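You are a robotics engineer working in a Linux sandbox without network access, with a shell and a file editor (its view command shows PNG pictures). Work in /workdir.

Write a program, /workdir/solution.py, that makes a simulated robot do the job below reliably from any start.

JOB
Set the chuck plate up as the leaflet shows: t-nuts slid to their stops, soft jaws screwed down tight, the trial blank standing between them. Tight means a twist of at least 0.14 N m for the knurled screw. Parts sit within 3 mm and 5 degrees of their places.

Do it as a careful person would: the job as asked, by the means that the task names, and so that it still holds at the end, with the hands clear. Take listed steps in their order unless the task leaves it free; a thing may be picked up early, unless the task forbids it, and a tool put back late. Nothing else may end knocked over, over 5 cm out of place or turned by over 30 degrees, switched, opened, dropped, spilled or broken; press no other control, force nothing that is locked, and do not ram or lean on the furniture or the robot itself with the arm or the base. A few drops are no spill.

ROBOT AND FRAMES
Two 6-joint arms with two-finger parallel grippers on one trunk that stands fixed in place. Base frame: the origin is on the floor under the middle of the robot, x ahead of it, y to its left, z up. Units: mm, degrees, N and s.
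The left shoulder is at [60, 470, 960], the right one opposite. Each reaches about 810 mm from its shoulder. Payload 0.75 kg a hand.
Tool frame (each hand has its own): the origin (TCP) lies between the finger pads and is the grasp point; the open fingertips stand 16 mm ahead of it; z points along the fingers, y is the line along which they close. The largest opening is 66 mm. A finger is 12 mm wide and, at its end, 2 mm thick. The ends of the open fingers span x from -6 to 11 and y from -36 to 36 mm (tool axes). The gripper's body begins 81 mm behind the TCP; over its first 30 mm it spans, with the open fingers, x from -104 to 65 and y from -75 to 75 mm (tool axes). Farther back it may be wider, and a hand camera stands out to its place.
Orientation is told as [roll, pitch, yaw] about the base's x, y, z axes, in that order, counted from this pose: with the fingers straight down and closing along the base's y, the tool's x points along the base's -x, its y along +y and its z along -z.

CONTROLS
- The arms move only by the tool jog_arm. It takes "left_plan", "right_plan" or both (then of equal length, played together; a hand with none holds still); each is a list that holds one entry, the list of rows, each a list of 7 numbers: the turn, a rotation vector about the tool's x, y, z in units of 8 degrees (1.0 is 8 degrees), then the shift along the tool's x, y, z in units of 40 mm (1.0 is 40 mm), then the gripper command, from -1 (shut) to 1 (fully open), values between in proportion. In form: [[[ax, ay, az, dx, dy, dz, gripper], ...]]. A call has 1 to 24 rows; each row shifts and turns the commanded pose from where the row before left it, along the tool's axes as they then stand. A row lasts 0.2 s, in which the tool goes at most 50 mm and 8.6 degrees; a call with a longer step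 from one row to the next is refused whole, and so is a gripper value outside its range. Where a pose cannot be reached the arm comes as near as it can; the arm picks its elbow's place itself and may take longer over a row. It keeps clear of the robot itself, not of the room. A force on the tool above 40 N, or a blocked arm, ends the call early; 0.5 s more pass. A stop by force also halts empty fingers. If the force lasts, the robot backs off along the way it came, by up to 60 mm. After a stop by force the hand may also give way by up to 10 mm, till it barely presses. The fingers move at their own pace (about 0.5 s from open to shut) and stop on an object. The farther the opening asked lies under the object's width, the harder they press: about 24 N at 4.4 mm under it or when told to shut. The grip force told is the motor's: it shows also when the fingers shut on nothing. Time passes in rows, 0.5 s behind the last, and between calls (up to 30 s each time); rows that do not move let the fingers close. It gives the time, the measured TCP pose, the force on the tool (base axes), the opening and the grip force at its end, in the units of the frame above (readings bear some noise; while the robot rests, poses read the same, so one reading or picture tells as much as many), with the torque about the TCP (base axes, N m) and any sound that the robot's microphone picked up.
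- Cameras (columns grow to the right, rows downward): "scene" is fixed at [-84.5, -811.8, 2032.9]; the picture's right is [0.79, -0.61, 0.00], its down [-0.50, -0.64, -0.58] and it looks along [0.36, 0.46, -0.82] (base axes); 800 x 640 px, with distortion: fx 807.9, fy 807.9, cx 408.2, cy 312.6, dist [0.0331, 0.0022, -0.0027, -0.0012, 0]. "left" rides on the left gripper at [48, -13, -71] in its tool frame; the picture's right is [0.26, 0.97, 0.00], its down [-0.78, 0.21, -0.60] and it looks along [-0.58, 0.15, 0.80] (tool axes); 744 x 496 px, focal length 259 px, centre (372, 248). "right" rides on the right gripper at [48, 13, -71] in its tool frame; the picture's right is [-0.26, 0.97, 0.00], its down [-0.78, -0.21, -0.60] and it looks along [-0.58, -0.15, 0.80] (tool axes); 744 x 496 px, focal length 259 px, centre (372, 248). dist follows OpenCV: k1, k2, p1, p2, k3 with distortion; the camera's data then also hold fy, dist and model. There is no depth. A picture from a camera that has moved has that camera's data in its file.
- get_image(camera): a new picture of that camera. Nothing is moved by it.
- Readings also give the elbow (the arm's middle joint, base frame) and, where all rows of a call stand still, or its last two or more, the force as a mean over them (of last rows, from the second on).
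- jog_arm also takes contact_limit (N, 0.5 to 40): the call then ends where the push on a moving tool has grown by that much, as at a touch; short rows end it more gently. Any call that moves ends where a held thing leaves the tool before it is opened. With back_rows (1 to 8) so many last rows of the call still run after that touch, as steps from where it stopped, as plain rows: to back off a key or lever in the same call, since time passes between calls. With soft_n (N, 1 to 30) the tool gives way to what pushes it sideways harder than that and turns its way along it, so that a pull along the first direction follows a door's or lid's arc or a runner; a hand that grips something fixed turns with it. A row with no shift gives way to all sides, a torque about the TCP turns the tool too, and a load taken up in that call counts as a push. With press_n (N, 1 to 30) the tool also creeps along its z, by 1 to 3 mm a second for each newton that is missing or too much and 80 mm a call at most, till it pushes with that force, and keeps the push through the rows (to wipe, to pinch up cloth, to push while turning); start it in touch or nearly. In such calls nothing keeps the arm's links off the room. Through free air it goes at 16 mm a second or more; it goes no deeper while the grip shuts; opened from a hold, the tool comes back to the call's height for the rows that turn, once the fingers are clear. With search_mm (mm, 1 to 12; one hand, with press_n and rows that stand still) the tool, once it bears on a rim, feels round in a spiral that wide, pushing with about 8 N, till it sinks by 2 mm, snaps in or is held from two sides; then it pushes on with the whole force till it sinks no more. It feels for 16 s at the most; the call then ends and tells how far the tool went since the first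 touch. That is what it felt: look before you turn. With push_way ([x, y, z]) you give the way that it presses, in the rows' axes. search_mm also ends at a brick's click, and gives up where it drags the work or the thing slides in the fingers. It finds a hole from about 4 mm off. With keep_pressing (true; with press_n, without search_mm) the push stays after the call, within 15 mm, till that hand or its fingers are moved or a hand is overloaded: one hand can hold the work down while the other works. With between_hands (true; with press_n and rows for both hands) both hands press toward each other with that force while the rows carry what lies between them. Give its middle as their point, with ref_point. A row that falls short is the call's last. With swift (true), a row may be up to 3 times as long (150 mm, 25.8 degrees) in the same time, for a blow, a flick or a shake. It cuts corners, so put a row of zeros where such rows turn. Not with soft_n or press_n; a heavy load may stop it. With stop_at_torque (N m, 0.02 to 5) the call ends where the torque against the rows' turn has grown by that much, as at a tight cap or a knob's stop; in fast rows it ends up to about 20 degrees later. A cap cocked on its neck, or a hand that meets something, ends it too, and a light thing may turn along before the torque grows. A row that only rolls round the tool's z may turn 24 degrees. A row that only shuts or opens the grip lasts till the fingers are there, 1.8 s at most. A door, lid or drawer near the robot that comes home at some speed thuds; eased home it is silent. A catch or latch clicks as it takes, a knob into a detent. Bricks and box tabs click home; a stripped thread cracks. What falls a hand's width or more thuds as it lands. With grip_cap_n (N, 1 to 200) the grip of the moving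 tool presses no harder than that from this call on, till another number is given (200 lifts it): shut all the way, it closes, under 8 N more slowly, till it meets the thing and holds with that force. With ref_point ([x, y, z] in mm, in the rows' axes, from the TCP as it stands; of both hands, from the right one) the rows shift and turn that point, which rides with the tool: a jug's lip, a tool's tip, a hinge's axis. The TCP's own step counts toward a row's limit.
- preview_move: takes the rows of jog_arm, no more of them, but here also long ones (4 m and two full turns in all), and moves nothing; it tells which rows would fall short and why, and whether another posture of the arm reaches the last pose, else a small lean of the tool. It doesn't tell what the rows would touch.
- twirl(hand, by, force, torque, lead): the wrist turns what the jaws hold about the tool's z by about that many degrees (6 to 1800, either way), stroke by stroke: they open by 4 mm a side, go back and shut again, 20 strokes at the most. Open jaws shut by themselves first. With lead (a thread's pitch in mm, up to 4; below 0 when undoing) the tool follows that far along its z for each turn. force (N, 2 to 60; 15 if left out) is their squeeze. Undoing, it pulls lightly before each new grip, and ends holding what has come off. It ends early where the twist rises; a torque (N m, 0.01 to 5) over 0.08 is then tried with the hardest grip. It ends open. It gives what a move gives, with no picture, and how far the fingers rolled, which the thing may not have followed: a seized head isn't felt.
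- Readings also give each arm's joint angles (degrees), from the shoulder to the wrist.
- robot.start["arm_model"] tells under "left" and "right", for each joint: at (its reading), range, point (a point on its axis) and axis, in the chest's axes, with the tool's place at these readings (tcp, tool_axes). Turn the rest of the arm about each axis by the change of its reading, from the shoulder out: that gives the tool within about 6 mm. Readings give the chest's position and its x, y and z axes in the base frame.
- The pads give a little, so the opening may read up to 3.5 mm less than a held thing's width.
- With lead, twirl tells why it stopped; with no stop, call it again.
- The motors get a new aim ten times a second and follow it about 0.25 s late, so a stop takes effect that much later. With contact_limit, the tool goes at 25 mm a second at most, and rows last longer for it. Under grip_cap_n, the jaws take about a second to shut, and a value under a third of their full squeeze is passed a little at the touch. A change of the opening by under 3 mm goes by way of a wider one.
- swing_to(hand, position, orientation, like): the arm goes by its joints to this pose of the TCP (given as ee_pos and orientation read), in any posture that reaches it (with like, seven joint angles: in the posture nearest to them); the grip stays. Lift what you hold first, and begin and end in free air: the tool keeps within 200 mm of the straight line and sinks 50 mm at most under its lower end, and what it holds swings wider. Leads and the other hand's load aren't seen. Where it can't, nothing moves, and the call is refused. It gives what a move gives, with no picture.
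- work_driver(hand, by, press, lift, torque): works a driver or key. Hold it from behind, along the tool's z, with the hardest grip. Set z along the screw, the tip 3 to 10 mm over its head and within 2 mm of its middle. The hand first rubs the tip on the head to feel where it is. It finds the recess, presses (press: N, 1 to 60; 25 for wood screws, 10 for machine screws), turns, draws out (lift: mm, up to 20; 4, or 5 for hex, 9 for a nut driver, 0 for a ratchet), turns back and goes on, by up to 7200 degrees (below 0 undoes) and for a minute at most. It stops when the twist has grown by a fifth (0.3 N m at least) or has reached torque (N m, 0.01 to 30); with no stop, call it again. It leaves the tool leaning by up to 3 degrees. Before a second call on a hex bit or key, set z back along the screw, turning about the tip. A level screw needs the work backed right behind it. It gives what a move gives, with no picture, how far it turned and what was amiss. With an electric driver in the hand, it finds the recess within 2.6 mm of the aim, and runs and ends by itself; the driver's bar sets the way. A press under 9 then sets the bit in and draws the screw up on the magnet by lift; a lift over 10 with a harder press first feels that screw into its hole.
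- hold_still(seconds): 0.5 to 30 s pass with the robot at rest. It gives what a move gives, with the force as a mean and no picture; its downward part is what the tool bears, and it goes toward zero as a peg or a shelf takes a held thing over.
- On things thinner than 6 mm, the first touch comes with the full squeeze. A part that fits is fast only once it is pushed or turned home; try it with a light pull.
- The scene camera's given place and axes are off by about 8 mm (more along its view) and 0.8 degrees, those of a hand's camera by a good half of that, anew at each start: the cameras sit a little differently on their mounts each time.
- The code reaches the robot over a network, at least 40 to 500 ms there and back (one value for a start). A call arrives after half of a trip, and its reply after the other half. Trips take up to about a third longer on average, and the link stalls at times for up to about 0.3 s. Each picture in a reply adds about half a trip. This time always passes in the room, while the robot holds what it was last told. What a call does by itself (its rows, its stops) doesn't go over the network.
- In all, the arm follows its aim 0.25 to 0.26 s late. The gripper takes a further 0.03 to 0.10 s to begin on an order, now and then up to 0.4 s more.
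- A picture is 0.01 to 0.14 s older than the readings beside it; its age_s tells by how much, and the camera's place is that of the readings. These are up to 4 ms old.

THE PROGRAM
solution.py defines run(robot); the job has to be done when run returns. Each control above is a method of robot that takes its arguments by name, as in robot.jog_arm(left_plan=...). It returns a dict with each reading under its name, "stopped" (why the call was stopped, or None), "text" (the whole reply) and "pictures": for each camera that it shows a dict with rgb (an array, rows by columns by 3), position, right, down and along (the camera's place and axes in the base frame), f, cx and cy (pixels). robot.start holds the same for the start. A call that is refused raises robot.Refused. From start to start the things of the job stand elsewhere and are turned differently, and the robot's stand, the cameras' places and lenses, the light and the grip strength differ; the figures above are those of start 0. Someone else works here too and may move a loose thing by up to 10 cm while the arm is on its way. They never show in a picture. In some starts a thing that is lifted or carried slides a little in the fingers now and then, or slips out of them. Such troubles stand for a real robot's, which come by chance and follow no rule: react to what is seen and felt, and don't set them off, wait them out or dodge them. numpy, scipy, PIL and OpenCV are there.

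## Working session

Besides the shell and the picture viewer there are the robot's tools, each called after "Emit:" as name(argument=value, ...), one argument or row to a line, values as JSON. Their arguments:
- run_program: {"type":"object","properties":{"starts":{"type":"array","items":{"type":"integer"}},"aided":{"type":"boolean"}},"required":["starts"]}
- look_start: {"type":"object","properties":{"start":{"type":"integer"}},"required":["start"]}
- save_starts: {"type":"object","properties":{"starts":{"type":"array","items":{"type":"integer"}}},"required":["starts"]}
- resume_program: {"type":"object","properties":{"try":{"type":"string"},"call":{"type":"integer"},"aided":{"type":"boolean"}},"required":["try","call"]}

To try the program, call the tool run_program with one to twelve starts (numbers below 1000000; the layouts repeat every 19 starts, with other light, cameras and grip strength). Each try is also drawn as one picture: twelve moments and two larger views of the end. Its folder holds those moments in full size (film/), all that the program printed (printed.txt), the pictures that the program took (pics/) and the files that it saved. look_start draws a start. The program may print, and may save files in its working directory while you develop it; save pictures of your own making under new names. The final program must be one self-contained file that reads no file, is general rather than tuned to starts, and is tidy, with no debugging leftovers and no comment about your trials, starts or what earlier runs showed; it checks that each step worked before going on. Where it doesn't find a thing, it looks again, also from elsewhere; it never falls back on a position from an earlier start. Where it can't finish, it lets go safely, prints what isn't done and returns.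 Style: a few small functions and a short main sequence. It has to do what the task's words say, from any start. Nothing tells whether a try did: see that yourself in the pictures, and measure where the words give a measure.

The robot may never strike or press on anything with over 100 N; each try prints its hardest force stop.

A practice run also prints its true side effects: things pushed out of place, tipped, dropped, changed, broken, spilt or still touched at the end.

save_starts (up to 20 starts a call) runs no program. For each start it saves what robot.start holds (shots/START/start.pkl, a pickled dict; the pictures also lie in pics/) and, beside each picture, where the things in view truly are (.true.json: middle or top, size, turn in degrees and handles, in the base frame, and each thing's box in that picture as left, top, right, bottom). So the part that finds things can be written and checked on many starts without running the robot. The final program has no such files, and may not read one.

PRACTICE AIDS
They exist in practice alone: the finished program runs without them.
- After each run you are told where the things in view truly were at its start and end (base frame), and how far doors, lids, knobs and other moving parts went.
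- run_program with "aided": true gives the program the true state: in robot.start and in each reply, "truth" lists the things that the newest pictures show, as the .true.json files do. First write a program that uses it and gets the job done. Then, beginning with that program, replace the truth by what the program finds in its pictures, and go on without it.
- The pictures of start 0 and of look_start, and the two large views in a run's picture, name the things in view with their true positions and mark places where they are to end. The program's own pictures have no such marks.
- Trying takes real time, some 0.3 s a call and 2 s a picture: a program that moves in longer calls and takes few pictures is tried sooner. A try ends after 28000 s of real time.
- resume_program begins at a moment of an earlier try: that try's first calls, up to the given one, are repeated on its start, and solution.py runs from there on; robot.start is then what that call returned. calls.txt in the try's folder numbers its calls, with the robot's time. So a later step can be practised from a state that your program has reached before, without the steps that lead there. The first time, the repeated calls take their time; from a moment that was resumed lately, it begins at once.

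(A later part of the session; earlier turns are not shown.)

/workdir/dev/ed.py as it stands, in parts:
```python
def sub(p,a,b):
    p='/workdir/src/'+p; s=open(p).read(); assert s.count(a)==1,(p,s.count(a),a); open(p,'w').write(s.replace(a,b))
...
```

```bash
cd /workdir && cat src/g_handling.py src/h_plate.py
```

```text
# ---------------------------------------------------------------- handling loose parts

def hand_points(opening):
    """Points on the fingers, the camera and the gripper's body, in the tool frame."""
    camera = list(itertools.product((30, 52, 74), (-35, 0, 35), (-55, -80)))
    body = list(itertools.product(np.linspace(-104, 65, 7), np.linspace(-75, 75, 7), (-81,)))
    return np.vstack([finger_shape(opening).edges[::4, 0], camera, body])


def way_round(bench, start, end, radius):
    """Points from start to end, round the plate where a straight line would cross it."""
    line, middle = np.linspace(start, end, int(np.linalg.norm(end - start) / 20) + 2), bench.plate.pose[:2, 3]
    a, b = (start - middle) @ (1, 1j), (end - middle) @ (1, 1j)
    if min(abs(a), abs(b)) < PLATE_RADIUS - 50 or np.linalg.norm(line - middle, axis=1).min() > min(abs(a), abs(b), radius) - 5:
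        return line
    angles = np.angle(a) + np.linspace(0, 1, len(line) + 4) * np.angle(b / a)
    arc = np.linspace(max(abs(a), radius), max(abs(b), radius), len(angles))[:, None] * np.c_[np.cos(angles), np.sin(angles)]
    return np.vstack([np.linspace(start, middle + arc[0], int(max(radius - abs(a), 0) / 20) + 1, endpoint=False), middle + arc,
                      np.linspace(end, middle + arc[-1], int(max(radius - abs(b), 0) / 20) + 1, endpoint=False)[::-1]])


def carry(bench, arm, goal):
    """Take the held part to a pose of the tool, low over the mat and no higher than the things on the way demand."""
    arm.resync()
    start, end, kind = arm.q, arm.model.joints_for(goal), arm.thing.kind
    points = np.vstack([hand_points(arm.gap), apply(arm.hold, kind.shape.edges[::3, 0])])
    way, poses = [arm.pose[:2, 3], goal[:2, 3]], []
    way = way_round(bench, *way, PLATE_RADIUS + kind.radius + 20) if apart(arm.pose, goal) > 150 else np.linspace(*way, 6)
    for share, place in zip(np.linspace(0, 1, len(way)), way):
        pose = arm.model.hand(start + share * (end - start))
        pose[:2, 3] = place
        pose[2, 3] += TABLE + 14 - arm.lowest(pose)
        pose = drawn_in(arm, pose)
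        while bench.room(apply(pose, points)) < 11:
            pose = drawn_in(arm, shift(z=5) @ pose)
        poses.append(pose)
    heights = maximum_filter1d([pose[2, 3] for pose in poses], 5)
    heights[-1] = max(heights[-1], goal[2, 3])
    poses = [drawn_in(arm, shift(z=height - pose[2, 3]) @ pose) for height, pose in zip(heights, poses)]
    if poses[0][2, 3] > arm.pose[2, 3] + 4:
        arm.move(poses[0], step=14)
    arm.move(*poses[1:], step=26)
    if poses[-1][2, 3] > goal[2, 3] + 2:
        arm.move(goal, step=14)


def go(bench, arm, goal):
    if arm.thing:
        carry(bench, arm, goal)
    else:
        way = np.linspace(arm.pose[:2, 3], goal[:2, 3], 30)
        tops = [thing.top() for thing in bench.things()
                if np.linalg.norm(way - thing.pose[:2, 3], axis=1).min() < thing.kind.radius + 120]
        arm.travel(goal, max(tops + [RAIL]) + 14)


def grips(kind):
    """Ways to hold a part: the lean, and the tool's pose in the part's frame."""
    for lean in (0,) if kind is SCREW else (0, 8, -8, 16, -16, 24, -24, 32):
        for heading in range(0, 360, 180 if kind.period else 15):
            ahead = kind.depth / 2 * np.tan(np.radians(lean)) - (2.5 if kind is SCREW else 0)
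            middle = shift(-3 if kind is JAW else 0)
            yield lean, middle @ turn(z=heading) @ tool_pose(ahead, 0, kind.height - kind.depth, 0, lean)


def opening_for(kind):
    return min(kind.width + 16, 66)


def best_grip(bench, arm, thing, suits):
    """The merit and the tool's pose in the part's frame for the best grip that suits what comes next."""
    points, best = hand_points(opening_for(thing.kind)), (-np.inf, None)
    for lean, grip in grips(thing.kind):
        pose = thing.pose @ grip
        merit = -abs(lean) / 8 - (lean < 0) - abs(wrap(yaw_of(pose @ DOWN) - heading_to(arm, pose))) / 120
        if merit > best[0] and arm.reaches(pose) and arm.reaches(shift(z=30) @ pose):
            merit += min(bench.room(apply(pose, points), thing) - 7, 0)
            if merit > best[0] and suits(grip):
                best = merit, grip
    return best


def find_again(bench, arm, thing):
    """Measure a loose part in a new picture, wherever it may have been put; gives how far it was off."""
    view, kind = arm.view(), thing.kind
    others = [each for each in bench.loose if each is not thing]
    found = [pose for pose, score in find_parts(arm.camera, view, kind, thing.pose, 135, kind.hidden)
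             if score > 0.66 and apart(pose, bench.plate.pose) > PLATE_RADIUS
             and all(apart(pose, each.pose) > min(20, apart(pose, thing.pose)) for each in others)]
    if not found:
        return None
    before, pose = thing.pose, min(found, key=lambda each: apart(each, thing.pose))
    yaw = yaw_of(before) + (wrap(yaw_of(pose) - yaw_of(before), kind.period) if kind.period else 0)
    thing.pose = flat(*pose[:2, 3], kind.base, yaw)
    track_part(arm, view, thing, thing.pose, kind.hidden)
    _say('found',kind.name,thing.pose[:3,3],'%.1f'%yaw_of(thing.pose),'off %.1f %.1f'%(apart(before, thing.pose),wrap(yaw_of(thing.pose) - yaw_of(before))))
    return apart(before, thing.pose) + abs(wrap(yaw_of(thing.pose) - yaw_of(before))) / 3


def pick(bench, arm, thing, suits):
    """Take a loose part up with a grip that suits; tells whether that worked."""
    kind, close = thing.kind, False
    park(bench.other(arm))
    arm.grip(66)
    for _ in range(6):
        grip = best_grip(bench, arm, thing, suits)[1]
        if grip is None:
            return False
        hover = shift(z=kind.depth + 10) @ thing.pose @ grip
        go(bench, arm, hover if close else drawn_in(arm, shift(z=45) @ hover))
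        off = find_again(bench, arm, thing)
        if off is None and not close:
            bench.loose.remove(thing)
            return False
        if close and off is not None and off < 4:
            break
        close = off is not None and off < 25
    else:
        return False
    arm.grip(opening_for(kind))
    arm.settle(shift(z=kind.depth + 4) @ thing.pose @ grip, 1.2)
    arm.settle(thing.pose @ grip)
    _say('at grip',untwist(inverse(thing.pose @ grip)@arm.pose))
    arm.grip(0)
    _say('gap',arm.gap)
    if abs(arm.gap - kind.width) > 4:
        release(arm, 66)
        return False
    hold = inverse(arm.pose) @ thing.pose
    if track_part(arm, arm.view(), thing, arm.pose @ shift(y=-hold[1, 3]) @ hold, kind.hidden):
        _say('gripped',untwist(inverse(arm.pose) @ thing.pose@inverse(hold)))
    arm.thing, arm.hold = thing, inverse(arm.pose) @ thing.pose
    bench.loose.remove(thing)
    arm.move(drawn_in(arm, shift(z=32 if kind is SCREW else 14) @ arm.pose), step=8)
    return True


def release(arm, opening=None):
    """Stop pressing, let go and draw the fingers up clear of the part."""
    pose = arm.pose
    arm.move(pose)
    opening, arm.thing = opening or opening_for(arm.thing.kind), None
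    arm.grip(opening)
    arm.move(shift(z=14) @ pose, drawn_in(arm, shift(z=32) @ pose), step=10)


def recover(bench):
    """After a stop: enter a part that was lost as lying under the hand, and lift the hand clear."""
    for arm in bench.left, bench.right:
        if arm.has_lost():
            thing, arm.thing = arm.thing, None
            pose = arm.pose @ arm.hold
            _say('DROPPED',thing.kind.name,pose[:3,3])
            thing.pose = flat(*pose[:2, 3], thing.kind.base, yaw_of(pose))
            bench.loose.append(thing)
            for _ in range(3):
                try:
                    arm.move(drawn_in(arm, shift(z=25) @ arm.pose))
                    break
                except Stopped:
                    pass
            arm.grip(66); arm.travel(drawn_in(arm, shift(z=50) @ arm.pose)); arm.view()
            _say([(t['name'],t['centre'],t.get('tilt')) for t in _R.truth if t['name'].endswith(thing.kind.name)])


def free_spots(bench, radius, arms, keep_out=()):
    """Places on the mat with room for a part, the handiest for the given arms first."""
    spots, edges = bench.cells()[::3, ::3].reshape(-1, 2), bench.table().equations
    room = -(spots @ edges[:, :2].T + edges[:, 2]).max(1)
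    for thing in [*bench.things(), *keep_out]:
        room = np.minimum(room, np.linalg.norm(spots - thing.pose[:2, 3], axis=1) - thing.kind.radius)
    away = np.max([np.linalg.norm(spots - arm.shoulder[:2, 3], axis=1) for arm in arms], axis=0)
    cost = (away - 530).clip(0) + 3 * (radius + 30 - room).clip(0) + np.linalg.norm(spots - arms[0].pose[:2, 3], axis=1) / 10
    order = np.argsort(cost)
    return spots[order][room[order] > radius + 6][:60]


def choose_spot(bench, arm, suits, keep_out):
    """A pose on the mat for the held part from which the left hand can take it on."""
    kind, grip = arm.thing.kind, inverse(arm.hold)
    points = hand_points(opening_for(kind))
    for x, y in free_spots(bench, kind.radius, (arm, bench.left), keep_out):
        for yaw in sorted(range(-180, 180, 20), key=abs):
            pose = flat(x, y, TABLE, yaw_of(arm.pose @ arm.hold) + yaw)
            if (arm.reaches(pose @ grip) and arm.reaches(shift(z=30) @ pose @ grip)
                    and bench.room(apply(pose @ grip, points)) > 8
                    and best_grip(bench, bench.left, Thing(kind, pose), suits)[0] > -6):
                return pose
    raise Trouble(f"there is no place to put the {kind.name}")


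def put_down(bench, arm, suits, keep_out=()):
    """Stand the held part on a free place of the mat."""
    thing = arm.thing
    for _ in range(4):
        pose = choose_spot(bench, arm, suits, keep_out)
        above = shift(z=30) @ pose @ inverse(arm.hold)
        go(bench, arm, drawn_in(arm, above))
        seen, bare = bench.mat_in(arm.view(), arm.camera)
        near = bench.within(pose, thing.kind.radius + 5)
        _say('spot',pose[:3,3],'%.0f'%yaw_of(pose),(seen & near).sum(),(seen & ~bare & near).sum())
        if (seen & ~bare & near).sum() < 25:
            break
        bench.blocks.append(Thing(BLOCK, pose))
    arm.move(shift(z=8) @ pose @ inverse(arm.hold), step=16)
    arm.move(shift(z=-4) @ pose @ inverse(arm.hold), step=3)
    _say('down',(arm.pose@arm.hold)[:3,3]-pose[:3,3])
    release(arm)
    thing.pose = pose
    bench.loose.append(thing)


def relay(bench, thing, suits, keep_out=()):
    """Move a loose part to where the left hand can take it as needed."""
    for arm in bench.left, bench.right:
        if best_grip(bench, arm, thing, lambda grip: True)[0] > (-3 if arm is bench.left else -np.inf):
            if pick(bench, arm, thing, lambda grip: True):
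                put_down(bench, arm, suits, keep_out)
            return


def fetch(bench, kind, suits):
    """Get a part of a kind into the left hand."""
    arm = bench.left
    for _ in range(8):
        things = [thing for thing in bench.loose if thing.kind is kind]
        if not things:
            survey(bench, min(bench.left, bench.right, key=lambda each: each.surveys))
            continue
        merits = [best_grip(bench, arm, thing, suits)[0] for thing in things]
        if max(merits) < -8:
            relay(bench, min(things, key=lambda thing: apart(thing.pose, arm.shoulder)), suits)
        elif pick(bench, arm, things[np.argmax(merits)], suits):
            return
    raise Trouble(f"no {kind.name} could be taken up")


# ---------------------------------------------------------------- bringing the plate within reach

RAIL_SIDE = 78, 23      # where the fingertips push a rail, in the frame of its slot
PIVOT = 109.0           # the pushed plate turns about a point this far off on the other side


def plate_lookouts(bench, arm, pose):
    """Poses near the given one from which the camera sees the plate's rings, the best first."""
    rings, options = apply(bench.plate.pose, RINGS), []
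    blockers = [(finger_shape(arm.gap), np.eye(4))] + ([(arm.thing.kind.shape, arm.hold)] if arm.thing else [])
    tops = [thing.top() for thing in bench.fitted.values()]
    pose = shift(z=max(max(tops + [RAIL]) + 12 - arm.lowest(pose), 0)) @ pose
    for offset in itertools.product(range(-160, 161, 40), range(-160, 161, 40), (0, 30)):
        there = shift(*offset) @ pose
        if arm.overreach(there) > 0:
            continue
        camera = there @ arm.model.mount()
        local = apply(inverse(camera), rings)
        sharp = (abs(local[:, :2]) < local[:, 2:] * (1.35, 0.9)).all(1) & (np.linalg.norm(local, axis=1) < 230)
        sharp &= unit(camera[:3, 3] - rings)[:, 2] > 0.55
        for shape, at in ([(shape, there @ at) for shape, at in blockers]
                          + [(thing.kind.shape, thing.pose) for thing in bench.fitted.values()]):
            sharp &= ~shape.hides(apply(inverse(at), rings), (inverse(at) @ camera)[:3, 3])
        options.append((sharp.sum() - np.linalg.norm(offset) / 45, there))
    options.sort(key=lambda each: -each[0])
    return [there for _, there in options]


def measure_plate(bench, arm, pose, limit=15):
    """Measure the plate from near a pose of the tool, and the fitted parts with it."""
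    tried = []
    for there in plate_lookouts(bench, arm, pose):
        if len(tried) < 5 and all(np.linalg.norm(there - each) > 45 for each in tried):
            tried.append(there)
            go(bench, arm, there)
            view, before = arm.view(), bench.plate.pose
            for thing in bench.fitted.values():
                view.cover(thing.kind.shape, inverse(arm.camera) @ thing.pose)
            if track_plate(arm, view, bench.plate, limit * len(tried)):
                for thing in bench.fitted.values():
                    thing.pose = bench.plate.pose @ inverse(before) @ thing.pose
                _say('plate',untwist(inverse(before)@bench.plate.pose)[[0,1,5]],'tries',len(tried),'from',(there-pose)[:3,3],bench.plate.pose[:2,3],'%.1f'%yaw_of(bench.plate.pose),[(t['centre'][:2],t['yaw']) for t in _R.truth if 'plate' in t['name']])
                return
    raise Trouble("the plate could not be measured")


def pushed(plate, number, angle):
    """The plate's pose after a rail of that slot has been pushed round by an angle."""
    pivot = turn(z=120 * number) @ shift(-PIVOT)
    return plate @ pivot @ turn(z=angle) @ inverse(pivot)


def push_pose(arm, plate, number, sense, back=0.0):
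    """Pose of the tool with its shut fingertips at the side of a rail, leaning only as far as reach demands."""
    spot = plate @ turn(z=120 * number) @ shift(RAIL_SIDE[0], -sense * (RAIL_SIDE[1] + 8), 4)
    away = heading_to(arm, spot)
    lean = np.degrees(np.arcsin(np.clip((apart(spot, arm.shoulder) + 20 - REACH) / 215, 0, 1)))
    spot = spot @ shift(y=-sense * (back + 0.23 * lean))
    return (flat(*spot[:3, 3], away) @ turn(y=-lean) @ turn(z=yaw_of(spot) - 90 * sense - away)
            @ DOWN @ inverse(TIPS)), lean


def farthest_seat(arm, plate):
    return max((plate @ turn(z=120 * number) @ shift(SEAT) for number in range(3)), key=lambda seat: apart(seat, arm.shoulder))


def in_the_way(things, plate, mouths=False):
    """The things too close to the plate at a pose, or to the mouths of its slots."""
    places = [(plate, PLATE_RADIUS + 9)]
    places += [(plate @ turn(z=120 * number) @ shift(MOUTH), 26) for number in range(3) if mouths]
    return {thing for thing in things for pose, radius in places if apart(thing.pose, pose) < radius + thing.kind.radius}


def plan_pushes(bench):
    """The shortest row of pushes (slot, angle, pose after it), and the loose parts to be cleared for it."""
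    edges, arm = bench.table().equations, bench.left
    screws = [thing for thing in bench.loose if thing.kind is SCREW]
    movable = [thing for thing in bench.loose if thing.kind is not SCREW]
    seat = farthest_seat(arm, bench.plate.pose)
    limit = apart(seat, arm.shoulder) - arm.overreach(tool_pose(*seat[:2, 3], 855, heading_to(arm, seat)))

    def excess(plate):
        return apart(farthest_seat(arm, plate), arm.shoulder) - limit

    plans, finished = [(0.0, [], bench.plate.pose, set())], []
    for _ in range(8):
        longer = []
        for cost, pushes, plate, cleared in plans:
            if excess(plate) < (-9 if pushes else -2) and not in_the_way(screws, plate, True):
                cleared = cleared | in_the_way(movable, plate, True) if pushes else in_the_way(movable, plate, True) - in_the_way(movable, plate)
                finished.append((cost + len(cleared), pushes, cleared))
                continue
            for number, angle in itertools.product(range(3), (-26, -17, -9, 9, 17, 26)):
                after = pushed(plate, number, angle)
                inside = -(edges[:, :2] @ after[:2, 3] + edges[:, 2]).max()
                pose, lean = push_pose(arm, plate, number, np.sign(angle))
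                askew = abs(wrap(yaw_of(pose @ DOWN) - heading_to(arm, pose)))
                if inside > 70 and lean < 23 and askew < 115 and not in_the_way(bench.blocks, after):
                    longer.append((cost + 1 + abs(angle) / 100 + lean / 40 + max(100 - inside, 0) / 30,
                                   pushes + [(number, angle, after)], after, cleared | in_the_way(movable, after)))
        longer.sort(key=lambda plan: plan[0] + len(plan[3]) + max(excess(plan[2]), 0) / 20, reverse=True)
        distinct = {(*(plan[2][:2, 3] // 12), yaw_of(plan[2]) % 120 // 12): index for index, plan in enumerate(longer)}
        plans = [longer[index] for index in sorted(distinct.values())[-80:]]
        if finished and (not plans or min(plan[0] for plan in plans) > min(plan[0] for plan in finished)):
            break
    if not finished:
        raise Trouble("there is no way to bring the plate within reach")
    return min(finished, key=lambda plan: plan[0])[1:]


def push_plate(bench, number, angle):
    """Push a rail sideways with the shut fingertips, following the arc that the plate takes."""
    arm, sense = bench.left, np.sign(angle)
    measure_plate(bench, arm, shift(z=40) @ push_pose(arm, bench.plate.pose, number, sense)[0])
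    plate, lever = bench.plate.pose, np.radians(PIVOT + RAIL_SIDE[0])
    start = push_pose(arm, plate, number, sense, back=9)[0]
    arm.grip(0)
    go(bench, arm, drawn_in(arm, shift(z=26) @ start))
    arm.settle(start, 1.5)
    arm.move(push_pose(arm, plate, number, sense)[0], step=5)
    turned, aimed, correction = 0.0, 8.0, np.zeros(6)
    while turned < abs(angle) - 1.5 and aimed - turned * lever < 56 and arm.force < 34:
        now = pushed(plate, number, sense * turned)
        pose, ahead = push_pose(arm, now, number, sense)[0], sense * (now @ turn(z=120 * number))[:3, 1]
        gained = (arm.pose @ TIPS - pose @ TIPS)[:3, 3] @ ahead
        correction += 0.7 * untwist(inverse(arm.pose @ TIPS) @ shift(*gained * ahead) @ pose @ TIPS)
        turned, aimed = turned + gained / lever, aimed + 6
        arm.press(shift(*(aimed - turned * lever + gained) * ahead) @ pose @ TIPS @ twist(correction) @ inverse(TIPS))
        _say('push %.1f lag %.0f F %.0f z %.1f'%(turned,aimed-turned*lever,arm.force,(arm.pose@TIPS)[2,3]),correction)
    bench.plate.pose = pushed(plate, number, sense * turned)
    back = push_pose(arm, bench.plate.pose, number, sense, back=8)[0]
    arm.move(back, step=10)
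    arm.move(drawn_in(arm, shift(z=35) @ back), step=14)
    arm.grip(66)


def bring_plate_near(bench):
    """Slide the plate until the left hand stands upright over all three screws, clearing its way first."""
    for _ in range(16):
        pushes, cleared = plan_pushes(bench)
        _say('PLAN',[(n,a,p[:2,3].round()) for n,a,p in pushes],[(t.kind.name,t.pose[:2,3].round()) for t in cleared])
        if cleared:
            nearest = min(cleared, key=lambda thing: apart(thing.pose, bench.plate.pose))
            relay(bench, nearest, lambda grip: True, [Thing(PLATE, pose) for _, _, pose in pushes])
        elif pushes:
            push_plate(bench, *pushes[0][:2])
            measure_plate(bench, bench.left, tool_pose(*bench.plate.pose[:2, 3], 830, heading_to(bench.left, bench.plate.pose), 10), 35)
        else:
            return
    raise Trouble("the plate could not be brought within reach")
```

```bash
cd /workdir && cat src/i_fitting.py; cat dev/dbg.py; cat dev/pl.py; cat dev/lib.py; cat dev/mk.sh dev/ed.py dev/n.sh
```

```text
# ---------------------------------------------------------------- fitting the parts

def seat(bench, kind, number):
    """Where a part belongs."""
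    if kind is BLANK:
        return bench.slot(0, 0, RAIL)
    return bench.slot(number, SEAT, {NUT: FACE, JAW: RAIL, SCREW: RAIL + JAW.height - 29}[kind])


def entry(bench, kind, number):
    """Where a part is lined up before it goes to its seat."""
    if kind is NUT:
        return bench.slot(number, MOUTH, FACE + 4)
    return shift(z={JAW: 16, SCREW: 33, BLANK: 38}[kind]) @ seat(bench, kind, number)


def best_turn(bench, kind, number, grip):
    """The handiest of the turns about its own axis with which a part held so can go to its seat."""
    arm, options = bench.left, []
    for angle in range(0, 360, kind.period or 15):
        poses = [place(bench, kind, number) @ turn(z=angle) @ grip for place in (entry, seat)]
        if all(arm.reaches(pose) for pose in poses):
            cost = abs(arm.model.joints_for(poses[0])[5]) + 4 * max(arm.overreach(poses[0]) + 30, 0)
            options.append((cost, angle))
    return turn(z=min(options)[1]) if options else None


def feed(arm, start, way, length, guided, press=(0, 0, 0)):
    """Feed the held part from a pose along a direction, in short steps until it is guided.

    Where it catches it is moved round in circles; a screw, which would tilt, is lifted and set on anew.
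    """
    def tool(distance, aside=0):
        return shift(*(way * distance + aside + press)) @ start @ inverse(arm.hold)

    def progress():
        return (arm.pose @ arm.hold - start)[:3, 3] @ way

    across, catches, target = np.linalg.svd(way[None])[2][1:], 0, progress()
    while catches < 4:
        target = min(target + (3.5 if target < guided else 8), length + 3.5)
        arm.move(tool(target), step=3)
        _say('feed %.1f of %.1f (%.1f)'%(progress(),target,length),(arm.pose@arm.hold-start)[:3,3]-way*progress(),np.array(arm.reply['left_wrist_force']))
        if progress() > length - 2.5:
            return True
        if progress() < target - (3 if way[2] else 5) or target > length + 3:
            catches, target = catches + 1, progress()
            if arm.thing.kind is SCREW and target < guided:
                target -= 2.5
                arm.settle(tool(target), 0.6)
            else:
                ring = circle(0.8 + catches, 10) @ across
                arm.move(*[tool(target + 2.5, aside) for aside in ring], tool(target + 2.5), step=4)
                target = progress()
    return False


def line_up(bench, kind, number):
    """Bring the held part to where it enters; gives that pose of the part."""
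    arm = bench.left
    spin = best_turn(bench, kind, number, inverse(arm.hold))
    if spin is None:
        raise Trouble(f"the {kind.name} is held so that it cannot reach its place")
    measure_plate(bench, arm, entry(bench, kind, number) @ spin @ inverse(arm.hold))
    start = entry(bench, kind, number) @ spin
    go(bench, arm, drawn_in(arm, shift(z=10) @ start @ inverse(arm.hold)))
    if kind is SCREW:
        jaw = bench.fitted[JAW, number]
        pose, score = fit_pose(arm.view(), JAW.shape, inverse(arm.camera) @ jaw.pose, (2, 1, 0.3, 0.2, 0.2, 1))
        _say('jaw',untwist(inverse(jaw.pose)@arm.camera@pose),score)
        if score > 0.6:
            start[:2, 3] = (arm.camera @ pose)[:2, 3]
    arm.settle(start @ inverse(arm.hold))
    _say('lined up',(arm.pose@arm.hold-start)[:3,3])
    return start


def nudge_inward(bench, number):
    """Push what the left hand grips along its slot until the nut is at its stop."""
    arm, inward = bench.left, -bench.slot(number)[:3, 0]
    for _ in range(4):
        before = arm.pose
        arm.move(shift(*5 * inward) @ before, step=2)
        _say('nudge',(arm.pose - before)[:3, 3] @ inward)
        if (arm.pose - before)[:3, 3] @ inward < 1.5:
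            break


def slide_nut(bench, number, start):
    arm, inward = bench.left, -bench.slot(number)[:3, 0]
    start = shift(*2 * inward + (0, 0, -4)) @ start
    arm.move(shift(z=-2) @ start @ inverse(arm.hold), step=2)
    if not feed(arm, start, inward, 16, 7, (0, 0, -2)):
        return False
    inside = arm.pose @ arm.hold
    return feed(arm, inside, inward, (bench.slot(number) - inside)[:3, 3] @ inward, 0)


def lower(bench, kind, number, start):
    depth = (start - seat(bench, kind, number))[2, 3] - (7 if kind is SCREW else 0)
    return feed(bench.left, start, np.array([0, 0, -1.0]), depth, 9)


def grip_head(bench, number, roll):
    """Grip a fitted screw's head anew, with the wrist rolled to the given angle."""
    arm, screw = bench.left, bench.fitted[SCREW, number].pose
    arm.grip(opening_for(SCREW))
    arm.resync()
    arm.roll(roll - arm.q[5])
    height = seat(bench, SCREW, number)[2, 3] + SCREW.height - 8 + TIPS[2, 3]
    arm.settle(flat(*screw[:2, 3], height, yaw_of(arm.pose @ DOWN)) @ DOWN @ shift(-1.2), 1.2)
    arm.grip(0)
    if abs(arm.gap - SCREW.width) > 3.5:
        raise Trouble("the fingers missed the screw's head")


def run_in(bench, number):
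    """One stroke on a screw; tells whether it met resistance."""
    arm = bench.left
    grip_head(bench, number, -155)
    arm.move(shift(z=-2) @ arm.pose)
    try:
        arm.roll(310, 13.5, stop_at_torque=0.1)
    except Stopped:
        return True
    finally:
        _say('stroke q5 %.0f'%arm.q[5],arm.torque,arm.gap,(arm.pose-bench.fitted[SCREW,number].pose)[:2,3],arm.reply['stopped'])
    return False


def wring(bench, number):
    """Turn a screw slowly until the pads slip on its head; gives the twist that it has borne."""
    arm = bench.left
    grip_head(bench, number, -70)
    start, torques = arm.pose, []
    while len(torques) < 14 and apart(arm.pose, start) < 3 and sum(torque > TIGHT for torque in torques) < 5:
        arm.roll(10, 5.5)
        torques.append(arm.torque)
    _R.get_image(camera='left')
    _say('wring',torques,(arm.pose-start)[:3,3],[(t['centre'],t['yaw']) for t in _R.truth if 'knurled' in t['name'] and np.hypot(*(t['centre'][:2]-start[:2,3]))<30])
    return np.mean(sorted(torques)[-3:]) - 0.03


def tighten(bench, number):
    """Screw a jaw down, with its nut at the stop."""
    arm = bench.left
    for _ in range(10):
        if run_in(bench, number):
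            arm.roll(-70, 12)
            nudge_inward(bench, number)
            arm.move(arm.pose)
            bench.fitted[SCREW, number].pose[:2, 3] = seat(bench, SCREW, number)[:2, 3]
            twists = [wring(bench, number) for _ in range(2)]
            if max(twists) >= TIGHT:
                return True
    return False


def inspect(bench, kind, number):
    """Whether a picture shows the part at its seat."""
    arm = bench.left
    view, pose = arm.view(), seat(bench, kind, number)
    for (other, _), thing in bench.fitted.items():
        if thing.top() > pose[2, 3] + kind.height + 2:
            view.cover(other.shape, inverse(arm.camera) @ thing.pose)
    above = {NUT: RAIL, JAW: RAIL - 1}.get(kind, RAIL + JAW.height) - pose[2, 3]
    seen, score = fit_pose(view, kind.shape, inverse(arm.camera) @ pose, (2, 2, 1.5, 1, 1, 2), reaches=(7, 4, 3, 2, 2), above=above)
    off = untwist(inverse(pose) @ arm.camera @ seen)
    _say('INSPECT',kind.name,off,'%.2f'%score)
    return score > 0.55 and np.linalg.norm(off[:3]) < 2.5


def fit(bench, kind, number):
    arm = bench.left
    for _ in range(8):
        try:
            if not arm.thing:
                fetch(bench, kind, lambda grip: best_turn(bench, kind, number, grip) is not None)
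            start = line_up(bench, kind, number)
            done = slide_nut(bench, number, start) if kind is NUT else lower(bench, kind, number, start)
            if done:
                break
            _say('NOT IN')
            arm.move(start @ inverse(arm.hold), step=6)
        except Stopped as e:
            _say('STOP',e)
            recover(bench)
    else: raise Trouble('no fit')
    if kind in (NUT, JAW):
        nudge_inward(bench, number)
    _say('FIT',kind.name,number,done)
    thing = arm.thing
    thing.pose = seat(bench, kind, number)
    bench.fitted[kind, number] = thing
    if kind is SCREW:
        thing.pose[:2, 3] = start[:2, 3]
        arm.move(arm.pose); arm.thing=None
        _say('TIGHT',tighten(bench, number))
    release(arm, opening_for(kind))
    inspect(bench, kind, number)


def run(robot):
    bench = Bench(robot)
    survey(bench, bench.left)
    survey(bench, bench.right)
    for t in bench.things(): _say(t.kind.name,t.pose[:3,3],'%.0f'%yaw_of(t.pose))
    bring_plate_near(bench)
    for kind in NUT, JAW, SCREW:
        for number in range(3):
            fit(bench, kind, number)
    fit(bench, BLANK, 0)
    park(bench.left)


# ======== development wrapper ========
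import pickle as _pk, traceback as _tb, time as _time
_LOG=[]; _TRUTH={}
class _Rec:
    def __init__(s,r): s.r=r; s.start=r.start; s.Refused=r.Refused; s.n=0; s.t=0; s.npic=0; s.truth=r.start.get('truth',[]); s.last=r.start
    def __getattr__(s,k):
        f=getattr(s.r,k)
        def call(**kw):
            rep=f(**kw); s.n+=1; s.t=rep.get('time',s.t)
            d=dict(rep)
            if d.get('pictures'):
                s.npic+=1
                d['pictures']={c:{**p,'rgb':cv2.imencode('.png',p['rgb'])[1].tobytes()} for c,p in d['pictures'].items()}
                s.truth=rep.get('truth',[])
            else: s.last=rep
            _LOG.append((k,kw,d)); return rep
        return call
def _say(*a):
    _OUT.append('[%d %.0fs] '%(_R.n,_R.t)+' '.join(str(x) for x in a))
_OUT=[]
_run=run
def run(robot):
    global _R
    np.set_printoptions(suppress=True,linewidth=200,precision=2)
    _R=_Rec(robot)
    try: _run(_R)
    except Exception: _OUT.append(_tb.format_exc()); print(_tb.format_exc()[-600:])
    _pk.dump((dict(robot.start),_LOG),open('log.pkl','wb')); open('notes.txt','w').write('\n'.join(_OUT)+'\n')
from lib import *
class A:
    shoulder=shift(60,470,960)
    def overreach(p): return np.linalg.norm(wrist_of(inverse(A.shoulder)@p))-REACH
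for s in range(19):
    T={}
    for f in sorted(glob.glob(f'/workdir/shots/{s}/pics/*.true.json')):
        for t in json.load(open(f))['things']: T[t['name'],tuple(t['centre'])]=t
    b=Bench.__new__(Bench); b.left=A; b.middle=shift(500,0,TABLE); b.loose=[]; b.blocks=[]; b.fitted={}
    K={'t-nut':NUT,'soft jaw':JAW,'knurled screw':SCREW,'trial blank':BLANK}
    for (n,c),t in T.items():
        if n in K: b.note(K[n],flat(*c,t['yaw']))
        if 'plate' in n: b.plate=Thing(PLATE,flat(*c[:2],FACE,t['yaw']))
    b.mat=b.cells()[...,0]>b.plate.pose[0,3]-205
    t0=time.time()
    try: P,C=plan_pushes(b); print(s,b.plate.pose[:2,3],[(n,a) for n,a,p in P],P and P[-1][2][:2,3].round(),[t.kind.name for t in C],'%.1fs'%(time.time()-t0))
    except Trouble as e: print(s,e)
import pickle,sys,glob,time,json
sys.path.insert(0,'/workdir/dev'); from mont import mont; from crop import crop
for f in sorted(glob.glob('/workdir/src/*.py')): exec(compile(open(f).read(),f,'exec'))
np.set_printoptions(suppress=True,linewidth=200,precision=2)
def draw(rgb,view,items,box=None,k=3,gamma=.6):
    if box is None:
        uv=np.vstack([view.pixels(apply(T,s.corners)) for s,T in items]); c=(uv.min(0)+uv.max(0))/2; r=max(45,(uv.max(0)-uv.min(0)).max()/2+8)
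        box=[int(max(0,c[0]-r)),int(max(0,c[1]-r)),int(min(744,c[0]+r)),int(min(496,c[1]+r))]; k=400/(2*r)
    im=np.ascontiguousarray(crop(rgb[...,::-1],*box,k,gamma,0))
    for s,T in items:
        P=s.outline(inverse(T)[:3,3])[0]; X=apply(T,P); ok=view.shows(X)
        for p,o in zip(view.pixels(X),ok): cv2.circle(im,tuple(((p-box[:2]+.5)*k).astype(int).tolist()),1,(0,0,255) if o else (255,128,0),-1)
    return im
def _say(*a): print(*a)
#!/bin/bash
cd /workdir; cat src/*.py "$@" dev/dbg.py > solution.py; python3 -m py_compile solution.py
def sub(p,a,b):
    p='/workdir/src/'+p; s=open(p).read(); assert s.count(a)==1,(p,s.count(a),a); open(p,'w').write(s.replace(a,b))
def between(p,a,b,new):
    p='/workdir/src/'+p; s=open(p).read(); i=s.index(a); j=s.index(b,i+1) if b else len(s); open(p,'w').write(s[:i]+new+s[j:])
#!/bin/bash
# notes of a run, filtered: n.sh RUN [egrep -v pattern] [from-call]
awk -v from=${3:-0} '{n=substr($1,2)+0; if ($0 ~ /^\[/ && n>=from) print}' /workdir/runs/$1/notes.txt | egrep -v "${2:-xxxx}" | cut -c1-${W:-170} | sed 's/  */ /g'
```

View /workdir/start0/pics/000_scene.png

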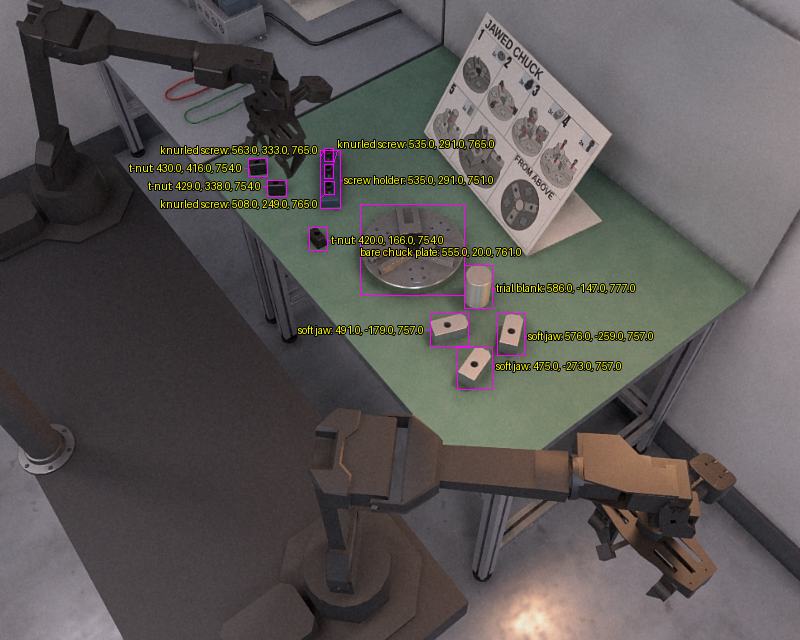

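```bash
cd /workdir/dev && python3 pl.py; ls /workdir/v /workdir/dev; python3 - <<'E'
import json,glob
for f in sorted(glob.glob('/workdir/shots/0/pics/*.true.json')):
    for t in json.load(open(f))['things']: print(f[-22:],t['name'],t['centre'],t['yaw'],t.get('size'))
E
```

```text
0 there is no way to bring the plate within reach
1 [536. 123.] [(2, -17), (1, 17), (1, 17)] [456. 111.] [] 0.7s
2 [458.  85.] [(2, 17), (0, -17)] [423. 129.] [] 0.3s
3 [447. 160.] [] [] [] 0.0s
4 [492.  -9.] [(1, 26), (2, -26), (1, 9), (2, -26)] [420. 108.] [] 0.8s
5 [453.  91.] [(1, 26)] [406. 105.] [] 0.1s
6 [503.  58.] [(0, 26), (0, 17), (0, 17)] [403. 101.] [] 0.6s
7 [455.  70.] [(2, 17), (0, -17)] [420. 114.] [] 0.4s
8 [555.  70.] [(0, -17), (0, 26), (2, 26), (0, -26), (2, 9), (0, -26)] [469. 159.] [] 0.9s
9 [555. 170.] [(2, 17), (0, -26)] [522. 231.] [] 0.4s
10 [510.  33.] [(2, -17), (1, 26), (0, 26)] [441. 103.] [] 0.5s
11 [455.  20.] [(0, -26), (1, -26)] [418.  75.] [] 0.3s
12 [455.  70.] [(2, 17), (0, -17)] [420. 114.] [] 0.4s
13 [461. 103.] [(1, 26)] [412. 102.] [] 0.1s
14 [541. 147.] [(1, -17), (0, 26)] [472. 154.] [] 0.4s
15 [505.  70.] [(2, 17), (0, -17), (0, -26)] [481. 161.] [] 0.6s
16 [441. 106.] [] [] [] 0.0s
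17 [405.  20.] [(0, -26), (0, -17)] [434.  94.] ['t-nut'] 0.6s
18 [555. 120.] [(0, -9), (2, 26), (2, 26)] [463. 159.] ['t-nut'] 0.9s
/workdir/dev:
an.py
base0.py
calls.py
cams3.pkl
crop.py
dbg.py
e1.py
e2.py
e3.py
e4.py
e5.py
e6.py
ed.py
f1.py
f2.py
fr.py
fr2.py
fr3.py
fr4.py
g1.py
g2.py
g3.py
k1.py
k2.py
kin.py
kobs.pkl
lib.py
m1.py
mk.sh
mont.py
n.sh
pl.py
pobs.pkl
reach.py
show.py
stub.py
t.py
t2.py
t3.py
t4.py
t5.py
top.py
v1.py

/workdir/v:
a.jpg
b.jpg
m.jpg
m2.jpg
sc0.jpg
sc12.jpg
sc16.jpg
sc4.jpg
sc8.jpg
ics/000_left.true.json bare chuck plate [555.0, 20.0, 761.0] 180.0 [212.0, 211.0, 42.0]
ics/000_left.true.json t-nut [430.0, 416.0, 754.0] -29.0 [36.0, 26.0, 28.0]
ics/000_left.true.json soft jaw [491.0, -179.0, 757.0] 159.0 [70.0, 35.0, 34.0]
ics/000_left.true.json t-nut [429.0, 338.0, 754.0] -36.0 [36.0, 26.0, 28.0]
ics/000_left.true.json soft jaw [576.0, -259.0, 757.0] -142.0 [70.0, 35.0, 34.0]
ics/000_left.true.json t-nut [420.0, 166.0, 754.0] -92.0 [36.0, 26.0, 28.0]
ics/000_left.true.json soft jaw [475.0, -273.0, 757.0] -161.0 [70.0, 35.0, 34.0]
ics/000_left.true.json trial blank [586.0, -147.0, 777.0] 58.0 [50.0, 50.0, 75.0]
ics/000_left.true.json knurled screw [563.0, 333.0, 765.0] -124.0 [19.0, 19.0, 41.0]
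ics/000_left.true.json knurled screw [535.0, 291.0, 765.0] -124.0 [19.0, 19.0, 41.0]
ics/000_left.true.json knurled screw [508.0, 249.0, 765.0] -124.0 [19.0, 19.0, 41.0]
ics/000_left.true.json screw holder [535.0, 291.0, 751.0] -124.0 [150.0, 40.0, 22.0]
cs/000_right.true.json bare chuck plate [555.0, 20.0, 761.0] 180.0 [212.0, 211.0, 42.0]
cs/000_right.true.json t-nut [430.0, 416.0, 754.0] -29.0 [36.0, 26.0, 28.0]
cs/000_right.true.json soft jaw [491.0, -179.0, 757.0] 159.0 [70.0, 35.0, 34.0]
cs/000_right.true.json t-nut [429.0, 338.0, 754.0] -36.0 [36.0, 26.0, 28.0]
cs/000_right.true.json soft jaw [576.0, -259.0, 757.0] -142.0 [70.0, 35.0, 34.0]
cs/000_right.true.json t-nut [420.0, 166.0, 754.0] -92.0 [36.0, 26.0, 28.0]
cs/000_right.true.json soft jaw [475.0, -273.0, 757.0] -161.0 [70.0, 35.0, 34.0]
cs/000_right.true.json trial blank [586.0, -147.0, 777.0] 58.0 [50.0, 50.0, 75.0]
cs/000_right.true.json knurled screw [563.0, 333.0, 765.0] -124.0 [19.0, 19.0, 41.0]
cs/000_right.true.json knurled screw [535.0, 291.0, 765.0] -124.0 [19.0, 19.0, 41.0]
cs/000_right.true.json knurled screw [508.0, 249.0, 765.0] -124.0 [19.0, 19.0, 41.0]
cs/000_right.true.json screw holder [535.0, 291.0, 751.0] -124.0 [150.0, 40.0, 22.0]
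cs/000_scene.true.json bare chuck plate [555.0, 20.0, 761.0] 180.0 [212.0, 211.0, 42.0]
cs/000_scene.true.json t-nut [430.0, 416.0, 754.0] -29.0 [36.0, 26.0, 28.0]
cs/000_scene.true.json soft jaw [491.0, -179.0, 757.0] 159.0 [70.0, 35.0, 34.0]
cs/000_scene.true.json t-nut [429.0, 338.0, 754.0] -36.0 [36.0, 26.0, 28.0]
cs/000_scene.true.json soft jaw [576.0, -259.0, 757.0] -142.0 [70.0, 35.0, 34.0]
cs/000_scene.true.json t-nut [420.0, 166.0, 754.0] -92.0 [36.0, 26.0, 28.0]
cs/000_scene.true.json soft jaw [475.0, -273.0, 757.0] -161.0 [70.0, 35.0, 34.0]
cs/000_scene.true.json trial blank [586.0, -147.0, 777.0] 58.0 [50.0, 50.0, 75.0]
cs/000_scene.true.json knurled screw [563.0, 333.0, 765.0] -124.0 [19.0, 19.0, 41.0]
cs/000_scene.true.json knurled screw [535.0, 291.0, 765.0] -124.0 [19.0, 19.0, 41.0]
cs/000_scene.true.json knurled screw [508.0, 249.0, 765.0] -124.0 [19.0, 19.0, 41.0]
cs/000_scene.true.json screw holder [535.0, 291.0, 751.0] -124.0 [150.0, 40.0, 22.0]
```

```bash
cd /workdir/dev && python3 - <<'E'
from ed import *
sub('h_plate.py','lean < 23 and','lean < 33 and')
sub('h_plate.py','abs(angle) / 100 + lean / 40 +','abs(angle) / 100 + (lean / 22) ** 3 +')
E
python3 pl.py; ./mk.sh
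```

```text
0 [555.  20.] [(2, 26), (0, -17), (2, 9), (2, 26), (1, 26)] [436. 118.] ['t-nut'] 1.8s
1 [536. 123.] [(2, -17), (1, 17), (1, 17)] [456. 111.] [] 0.8s
2 [458.  85.] [(2, 17), (0, -17)] [423. 129.] [] 0.3s
3 [447. 160.] [] [] [] 0.0s
4 [492.  -9.] [(1, 26), (2, -26), (2, -17), (1, 17)] [412. 104.] [] 0.9s
5 [453.  91.] [(1, 26)] [406. 105.] [] 0.1s
6 [503.  58.] [(0, 26), (0, 17), (0, 17)] [403. 101.] [] 0.8s
7 [455.  70.] [(2, 17), (0, -17)] [420. 114.] [] 0.4s
8 [555.  70.] [(2, 26), (0, -26), (2, 26)] [450. 146.] [] 0.7s
9 [555. 170.] [(2, 17), (0, -26)] [522. 231.] [] 0.4s
10 [510.  33.] [(2, -17), (1, 26), (0, 26)] [441. 103.] [] 0.7s
11 [455.  20.] [(0, -26), (1, -26)] [418.  75.] [] 0.5s
12 [455.  70.] [(2, 17), (0, -17)] [420. 114.] [] 0.4s
13 [461. 103.] [(1, 26)] [412. 102.] [] 0.1s
14 [541. 147.] [(1, -17), (0, 26)] [472. 154.] [] 0.5s
15 [505.  70.] [(2, 17), (0, -17), (0, -26)] [481. 161.] [] 0.8s
16 [441. 106.] [] [] [] 0.0s
17 [405.  20.] [(0, -26), (0, -17)] [434.  94.] ['t-nut'] 0.6s
18 [555. 120.] [(2, 26), (2, 26), (1, 9)] [461. 144.] ['t-nut'] 1.0s
```

Emit:
run_program(
  starts=[0,4,8,22],
  aided=true,
)

```text
start 0: the program ran to its end; ended at 477 s after 306 calls; force stops 1, the hardest at 49 N; side effects: none; picture: runs/016_start0/film.png
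truly, at the start (base frame, mm): bare chuck plate middle [555.0, 20.0, 761.0], turned 180.0 degrees; t-nut middle [430.0, 416.0, 754.0], turned -29.0 degrees; soft jaw middle [491.0, -179.0, 757.0], turned 159.0 degrees; t-nut middle [429.0, 338.0, 754.0], turned -36.0 degrees; soft jaw middle [576.0, -259.0, 757.0], turned -142.0 degrees; t-nut middle [420.0, 166.0, 754.0], turned -92.0 degrees; soft jaw middle [475.0, -273.0, 757.0], turned -161.0 degrees; trial blank middle [586.0, -147.0, 777.0], turned 58.0 degrees; knurled screw middle [563.0, 333.0, 765.0], turned -124.0 degrees; knurled screw middle [535.0, 291.0, 765.0], turned -124.0 degrees; knurled screw middle [508.0, 249.0, 765.0], turned -124.0 degrees; screw holder middle [535.0, 291.0, 751.0], turned -124.0 degrees
truly, at the end (base frame, mm): bare chuck plate middle [550.0, 23.0, 761.0], turned -177.0 degrees; t-nut middle [430.0, 416.0, 754.0], turned -29.0 degrees; soft jaw middle [491.0, -179.0, 757.0], turned 159.0 degrees; t-nut middle [429.0, 338.0, 754.0], turned -36.0 degrees; soft jaw middle [576.0, -259.0, 757.0], turned -142.0 degrees; t-nut middle [508.0, 391.0, 754.0], turned -92.0 degrees; soft jaw middle [475.0, -273.0, 757.0], turned -161.0 degrees; trial blank middle [586.0, -147.0, 777.0], turned 58.0 degrees; knurled screw middle [535.0, 291.0, 765.0], turned -124.0 degrees; knurled screw middle [508.0, 249.0, 765.0], turned -124.0 degrees; screw holder middle [535.0, 291.0, 751.0], turned -124.0 degrees; leaflet middle [859.0, 64.0, 873.0], turned -98.0 degrees
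tion) @ inverse(TIPS))
    ~~~~~~~~~^^^^^^^^^^^^^^^^^^^^^^^^^^^^^^^^^^^^^^^^^^^^^^^^^^^^^^^^^^^^^^^^^^^^^^^^^^^^^^^^^^^^^^^^^^^^^^^^^^^^^
  File "solution.py", line 545, in press
    self.send([forward(q + self.lead(q))] * 2)
    ~~~~~~~~~^^^^^^^^^^^^^^^^^^^^^^^^^^^^^^^^^
  File "solution.py", line 518, in send
    raise Stopped(f"the {self.name} arm: {reply['stopped'] or 'the part left the fingers'}")
<run_path>.Stopped: the left arm: stopped in row 2 (left hand): the force on the tool passed its limit at 49 N (the readings are from after the stop); the commanded pose is now the measured one

start 4: the program ran to its end; ended at 109 s after 83 calls; force stops 0; side effects: none; picture: runs/016_start4/film.png
truly, at the start (base frame, mm): bare chuck plate middle [492.0, -9.0, 761.0], turned -59.0 degrees; t-nut middle [422.0, 395.0, 754.0], turned 28.0 degrees; soft jaw middle [496.0, -245.0, 757.0], turned 13.0 degrees; t-nut middle [429.0, 322.0, 754.0], turned -5.0 degrees; soft jaw middle [333.0, -244.0, 757.0], turned -178.0 degrees; t-nut middle [357.0, 239.0, 754.0], turned -84.0 degrees; soft jaw middle [342.0, -312.0, 757.0], turned -168.0 degrees; trial blank middle [604.0, -257.0, 777.0], turned -19.0 degrees; knurled screw middle [596.0, 281.0, 765.0], turned -117.0 degrees; knurled screw middle [574.0, 237.0, 765.0], turned -117.0 degrees; knurled screw middle [551.0, 192.0, 765.0], turned -117.0 degrees; screw holder middle [574.0, 237.0, 751.0], turned -117.0 degrees
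truly, at the end (base frame, mm): bare chuck plate middle [492.0, -9.0, 761.0], turned -59.0 degrees; t-nut middle [422.0, 395.0, 754.0], turned 28.0 degrees; soft jaw middle [496.0, -245.0, 757.0], turned 13.0 degrees; t-nut middle [429.0, 322.0, 754.0], turned -5.0 degrees; soft jaw middle [333.0, -244.0, 757.0], turned -178.0 degrees; t-nut middle [357.0, 239.0, 754.0], turned -84.0 degrees; soft jaw middle [342.0, -312.0, 757.0], turned -168.0 degrees; trial blank middle [604.0, -257.0, 777.0], turned -19.0 degrees; knurled screw middle [596.0, 281.0, 765.0], turned -117.0 degrees; knurled screw middle [574.0, 237.0, 765.0], turned -117.0 degrees; knurled screw middle [551.0, 192.0, 765.0], turned -117.0 degrees; screw holder middle [574.0, 237.0, 751.0], turned -117.0 degrees; leaflet middle [799.0, 1.0, 873.0], turned -79.0 degrees
  push_plate(bench, *pushes[0][:2])
    ~~~~~~~~~~^^^^^^^^^^^^^^^^^^^^^^^
  File "solution.py", line 1268, in push_plate
    arm.move(drawn_in(arm, shift(z=35) @ back), step=14)
    ~~~~~~~~^^^^^^^^^^^^^^^^^^^^^^^^^^^^^^^^^^^^^^^^^^^^
  File "solution.py", line 540, in move
    self.send(aims)
    ~~~~~~~~~^^^^^^
  File "solution.py", line 518, in send
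    raise Stopped(f"the {self.name} arm: {reply['stopped'] or 'the part left the fingers'}")
<run_path>.Stopped: the left arm: stopped in row 3 (left hand): the arm was blocked (hand on the other arm); the commanded pose is now the measured one

start 8: the program ran to its end; ended at 112 s after 65 calls; force stops 1, the hardest at 42 N; side effects: none; picture: runs/016_start8/film.png
truly, at the start (base frame, mm): bare chuck plate middle [555.0, 70.0, 761.0], turned 180.0 degrees; t-nut middle [400.0, 438.0, 754.0], turned -2.0 degrees; soft jaw middle [414.0, -99.0, 757.0], turned -156.0 degrees; t-nut middle [414.0, 348.0, 754.0], turned 2.0 degrees; soft jaw middle [569.0, -268.0, 757.0], turned -159.0 degrees; t-nut middle [521.0, 336.0, 754.0], turned -52.0 degrees; soft jaw middle [396.0, -207.0, 757.0], turned 174.0 degrees; trial blank middle [583.0, -96.0, 777.0], turned 6.0 degrees; knurled screw middle [651.0, 359.0, 765.0], turned -119.0 degrees; knurled screw middle [627.0, 315.0, 765.0], turned -119.0 degrees; knurled screw middle [602.0, 272.0, 765.0], turned -119.0 degrees; screw holder middle [627.0, 315.0, 751.0], turned -119.0 degrees
truly, at the end (base frame, mm): bare chuck plate middle [553.0, 71.0, 761.0], turned -179.0 degrees; t-nut middle [400.0, 438.0, 754.0], turned -2.0 degrees; soft jaw middle [414.0, -99.0, 757.0], turned -156.0 degrees; t-nut middle [414.0, 348.0, 754.0], turned 2.0 degrees; soft jaw middle [569.0, -268.0, 757.0], turned -159.0 degrees; t-nut middle [521.0, 336.0, 754.0], turned -52.0 degrees; soft jaw middle [396.0, -207.0, 757.0], turned 174.0 degrees; trial blank middle [583.0, -96.0, 777.0], turned 6.0 degrees; knurled screw middle [651.0, 359.0, 765.0], turned -119.0 degrees; knurled screw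 middle [627.0, 315.0, 765.0], turned -119.0 degrees; knurled screw middle [602.0, 272.0, 765.0], turned -119.0 degrees; screw holder middle [627.0, 315.0, 751.0], turned -119.0 degrees; leaflet middle [829.0, -28.0, 873.0], turned -92.0 degrees
tion) @ inverse(TIPS))
    ~~~~~~~~~^^^^^^^^^^^^^^^^^^^^^^^^^^^^^^^^^^^^^^^^^^^^^^^^^^^^^^^^^^^^^^^^^^^^^^^^^^^^^^^^^^^^^^^^^^^^^^^^^^^^^
  File "solution.py", line 545, in press
    self.send([forward(q + self.lead(q))] * 2)
    ~~~~~~~~~^^^^^^^^^^^^^^^^^^^^^^^^^^^^^^^^^
  File "solution.py", line 518, in send
    raise Stopped(f"the {self.name} arm: {reply['stopped'] or 'the part left the fingers'}")
<run_path>.Stopped: the left arm: stopped in row 2 (left hand): the force on the tool passed its limit at 42 N (the readings are from after the stop); the commanded pose is now the measured one

start 22: the program ran to its end; ended at 273 s after 156 calls; force stops 0; side effects: none; picture: runs/016_start22/film.png
truly, at the start (base frame, mm): bare chuck plate middle [447.0, 160.0, 761.0], turned -17.0 degrees; t-nut middle [341.0, 447.0, 754.0], turned -48.0 degrees; soft jaw middle [395.0, -26.0, 757.0], turned 157.0 degrees; t-nut middle [346.0, 385.0, 754.0], turned -30.0 degrees; soft jaw middle [401.0, -152.0, 757.0], turned -154.0 degrees; t-nut middle [406.0, 391.0, 754.0], turned -9.0 degrees; soft jaw middle [337.0, -276.0, 757.0], turned 145.0 degrees; trial blank middle [506.0, -34.0, 777.0], turned 77.0 degrees; knurled screw middle [491.0, 450.0, 765.0], turned -90.0 degrees; knurled screw middle [491.0, 400.0, 765.0], turned -90.0 degrees; knurled screw middle [492.0, 350.0, 765.0], turned -90.0 degrees; screw holder middle [491.0, 400.0, 751.0], turned -90.0 degrees; leaflet middle [753.0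, 219.0, 873.0], turned -76.0 degrees
truly, at the end (base frame, mm): bare chuck plate middle [446.0, 161.0, 761.0], turned -17.0 degrees; t-nut middle [322.0, 103.0, 751.0], turned -54.0 degrees; soft jaw middle [395.0, -26.0, 757.0], turned 157.0 degrees; t-nut middle [432.0, 225.0, 780.0], turned -77.0 degrees; soft jaw middle [401.0, -152.0, 757.0], turned -154.0 degrees; t-nut middle [509.0, 141.0, 780.0], turned -18.0 degrees; soft jaw middle [337.0, -276.0, 757.0], turned 145.0 degrees; trial blank middle [506.0, -34.0, 777.0], turned 77.0 degrees; knurled screw middle [491.0, 450.0, 765.0], turned -90.0 degrees; knurled screw middle [491.0, 400.0, 765.0], turned -90.0 degrees; knurled screw middle [492.0, 350.0, 765.0], turned -90.0 degrees; screw holder middle [491.0, 400.0, 751.0], turned -90.0 degrees; leaflet middle [753.0, 219.0, 873.0], turned -76.0 degrees
Traceback (most recent call last):
  File "solution.py", line 1528, in run
    try: _run(_R)
         ~~~~^^^^
  File "solution.py", line 1498, in run
    fit(bench, kind, number)
    ~~~^^^^^^^^^^^^^^^^^^^^^
  File "solution.py", line 1465, in fit
    fetch(bench, kind, lambda grip: best_turn(bench, kind, number, grip) is not None)
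    ~~~~~^^^^^^^^^^^^^^^^^^^^^^^^^^^^^^^^^^^^^^^^^^^^^^^^^^^^^^^^^^^^^^^^^^^^^^^^^^^^
  File "solution.py", line 1133, in fetch
    raise Trouble(f"no {kind.name} could be taken up")
<run_path>.Trouble: no t-nut could be taken up
```

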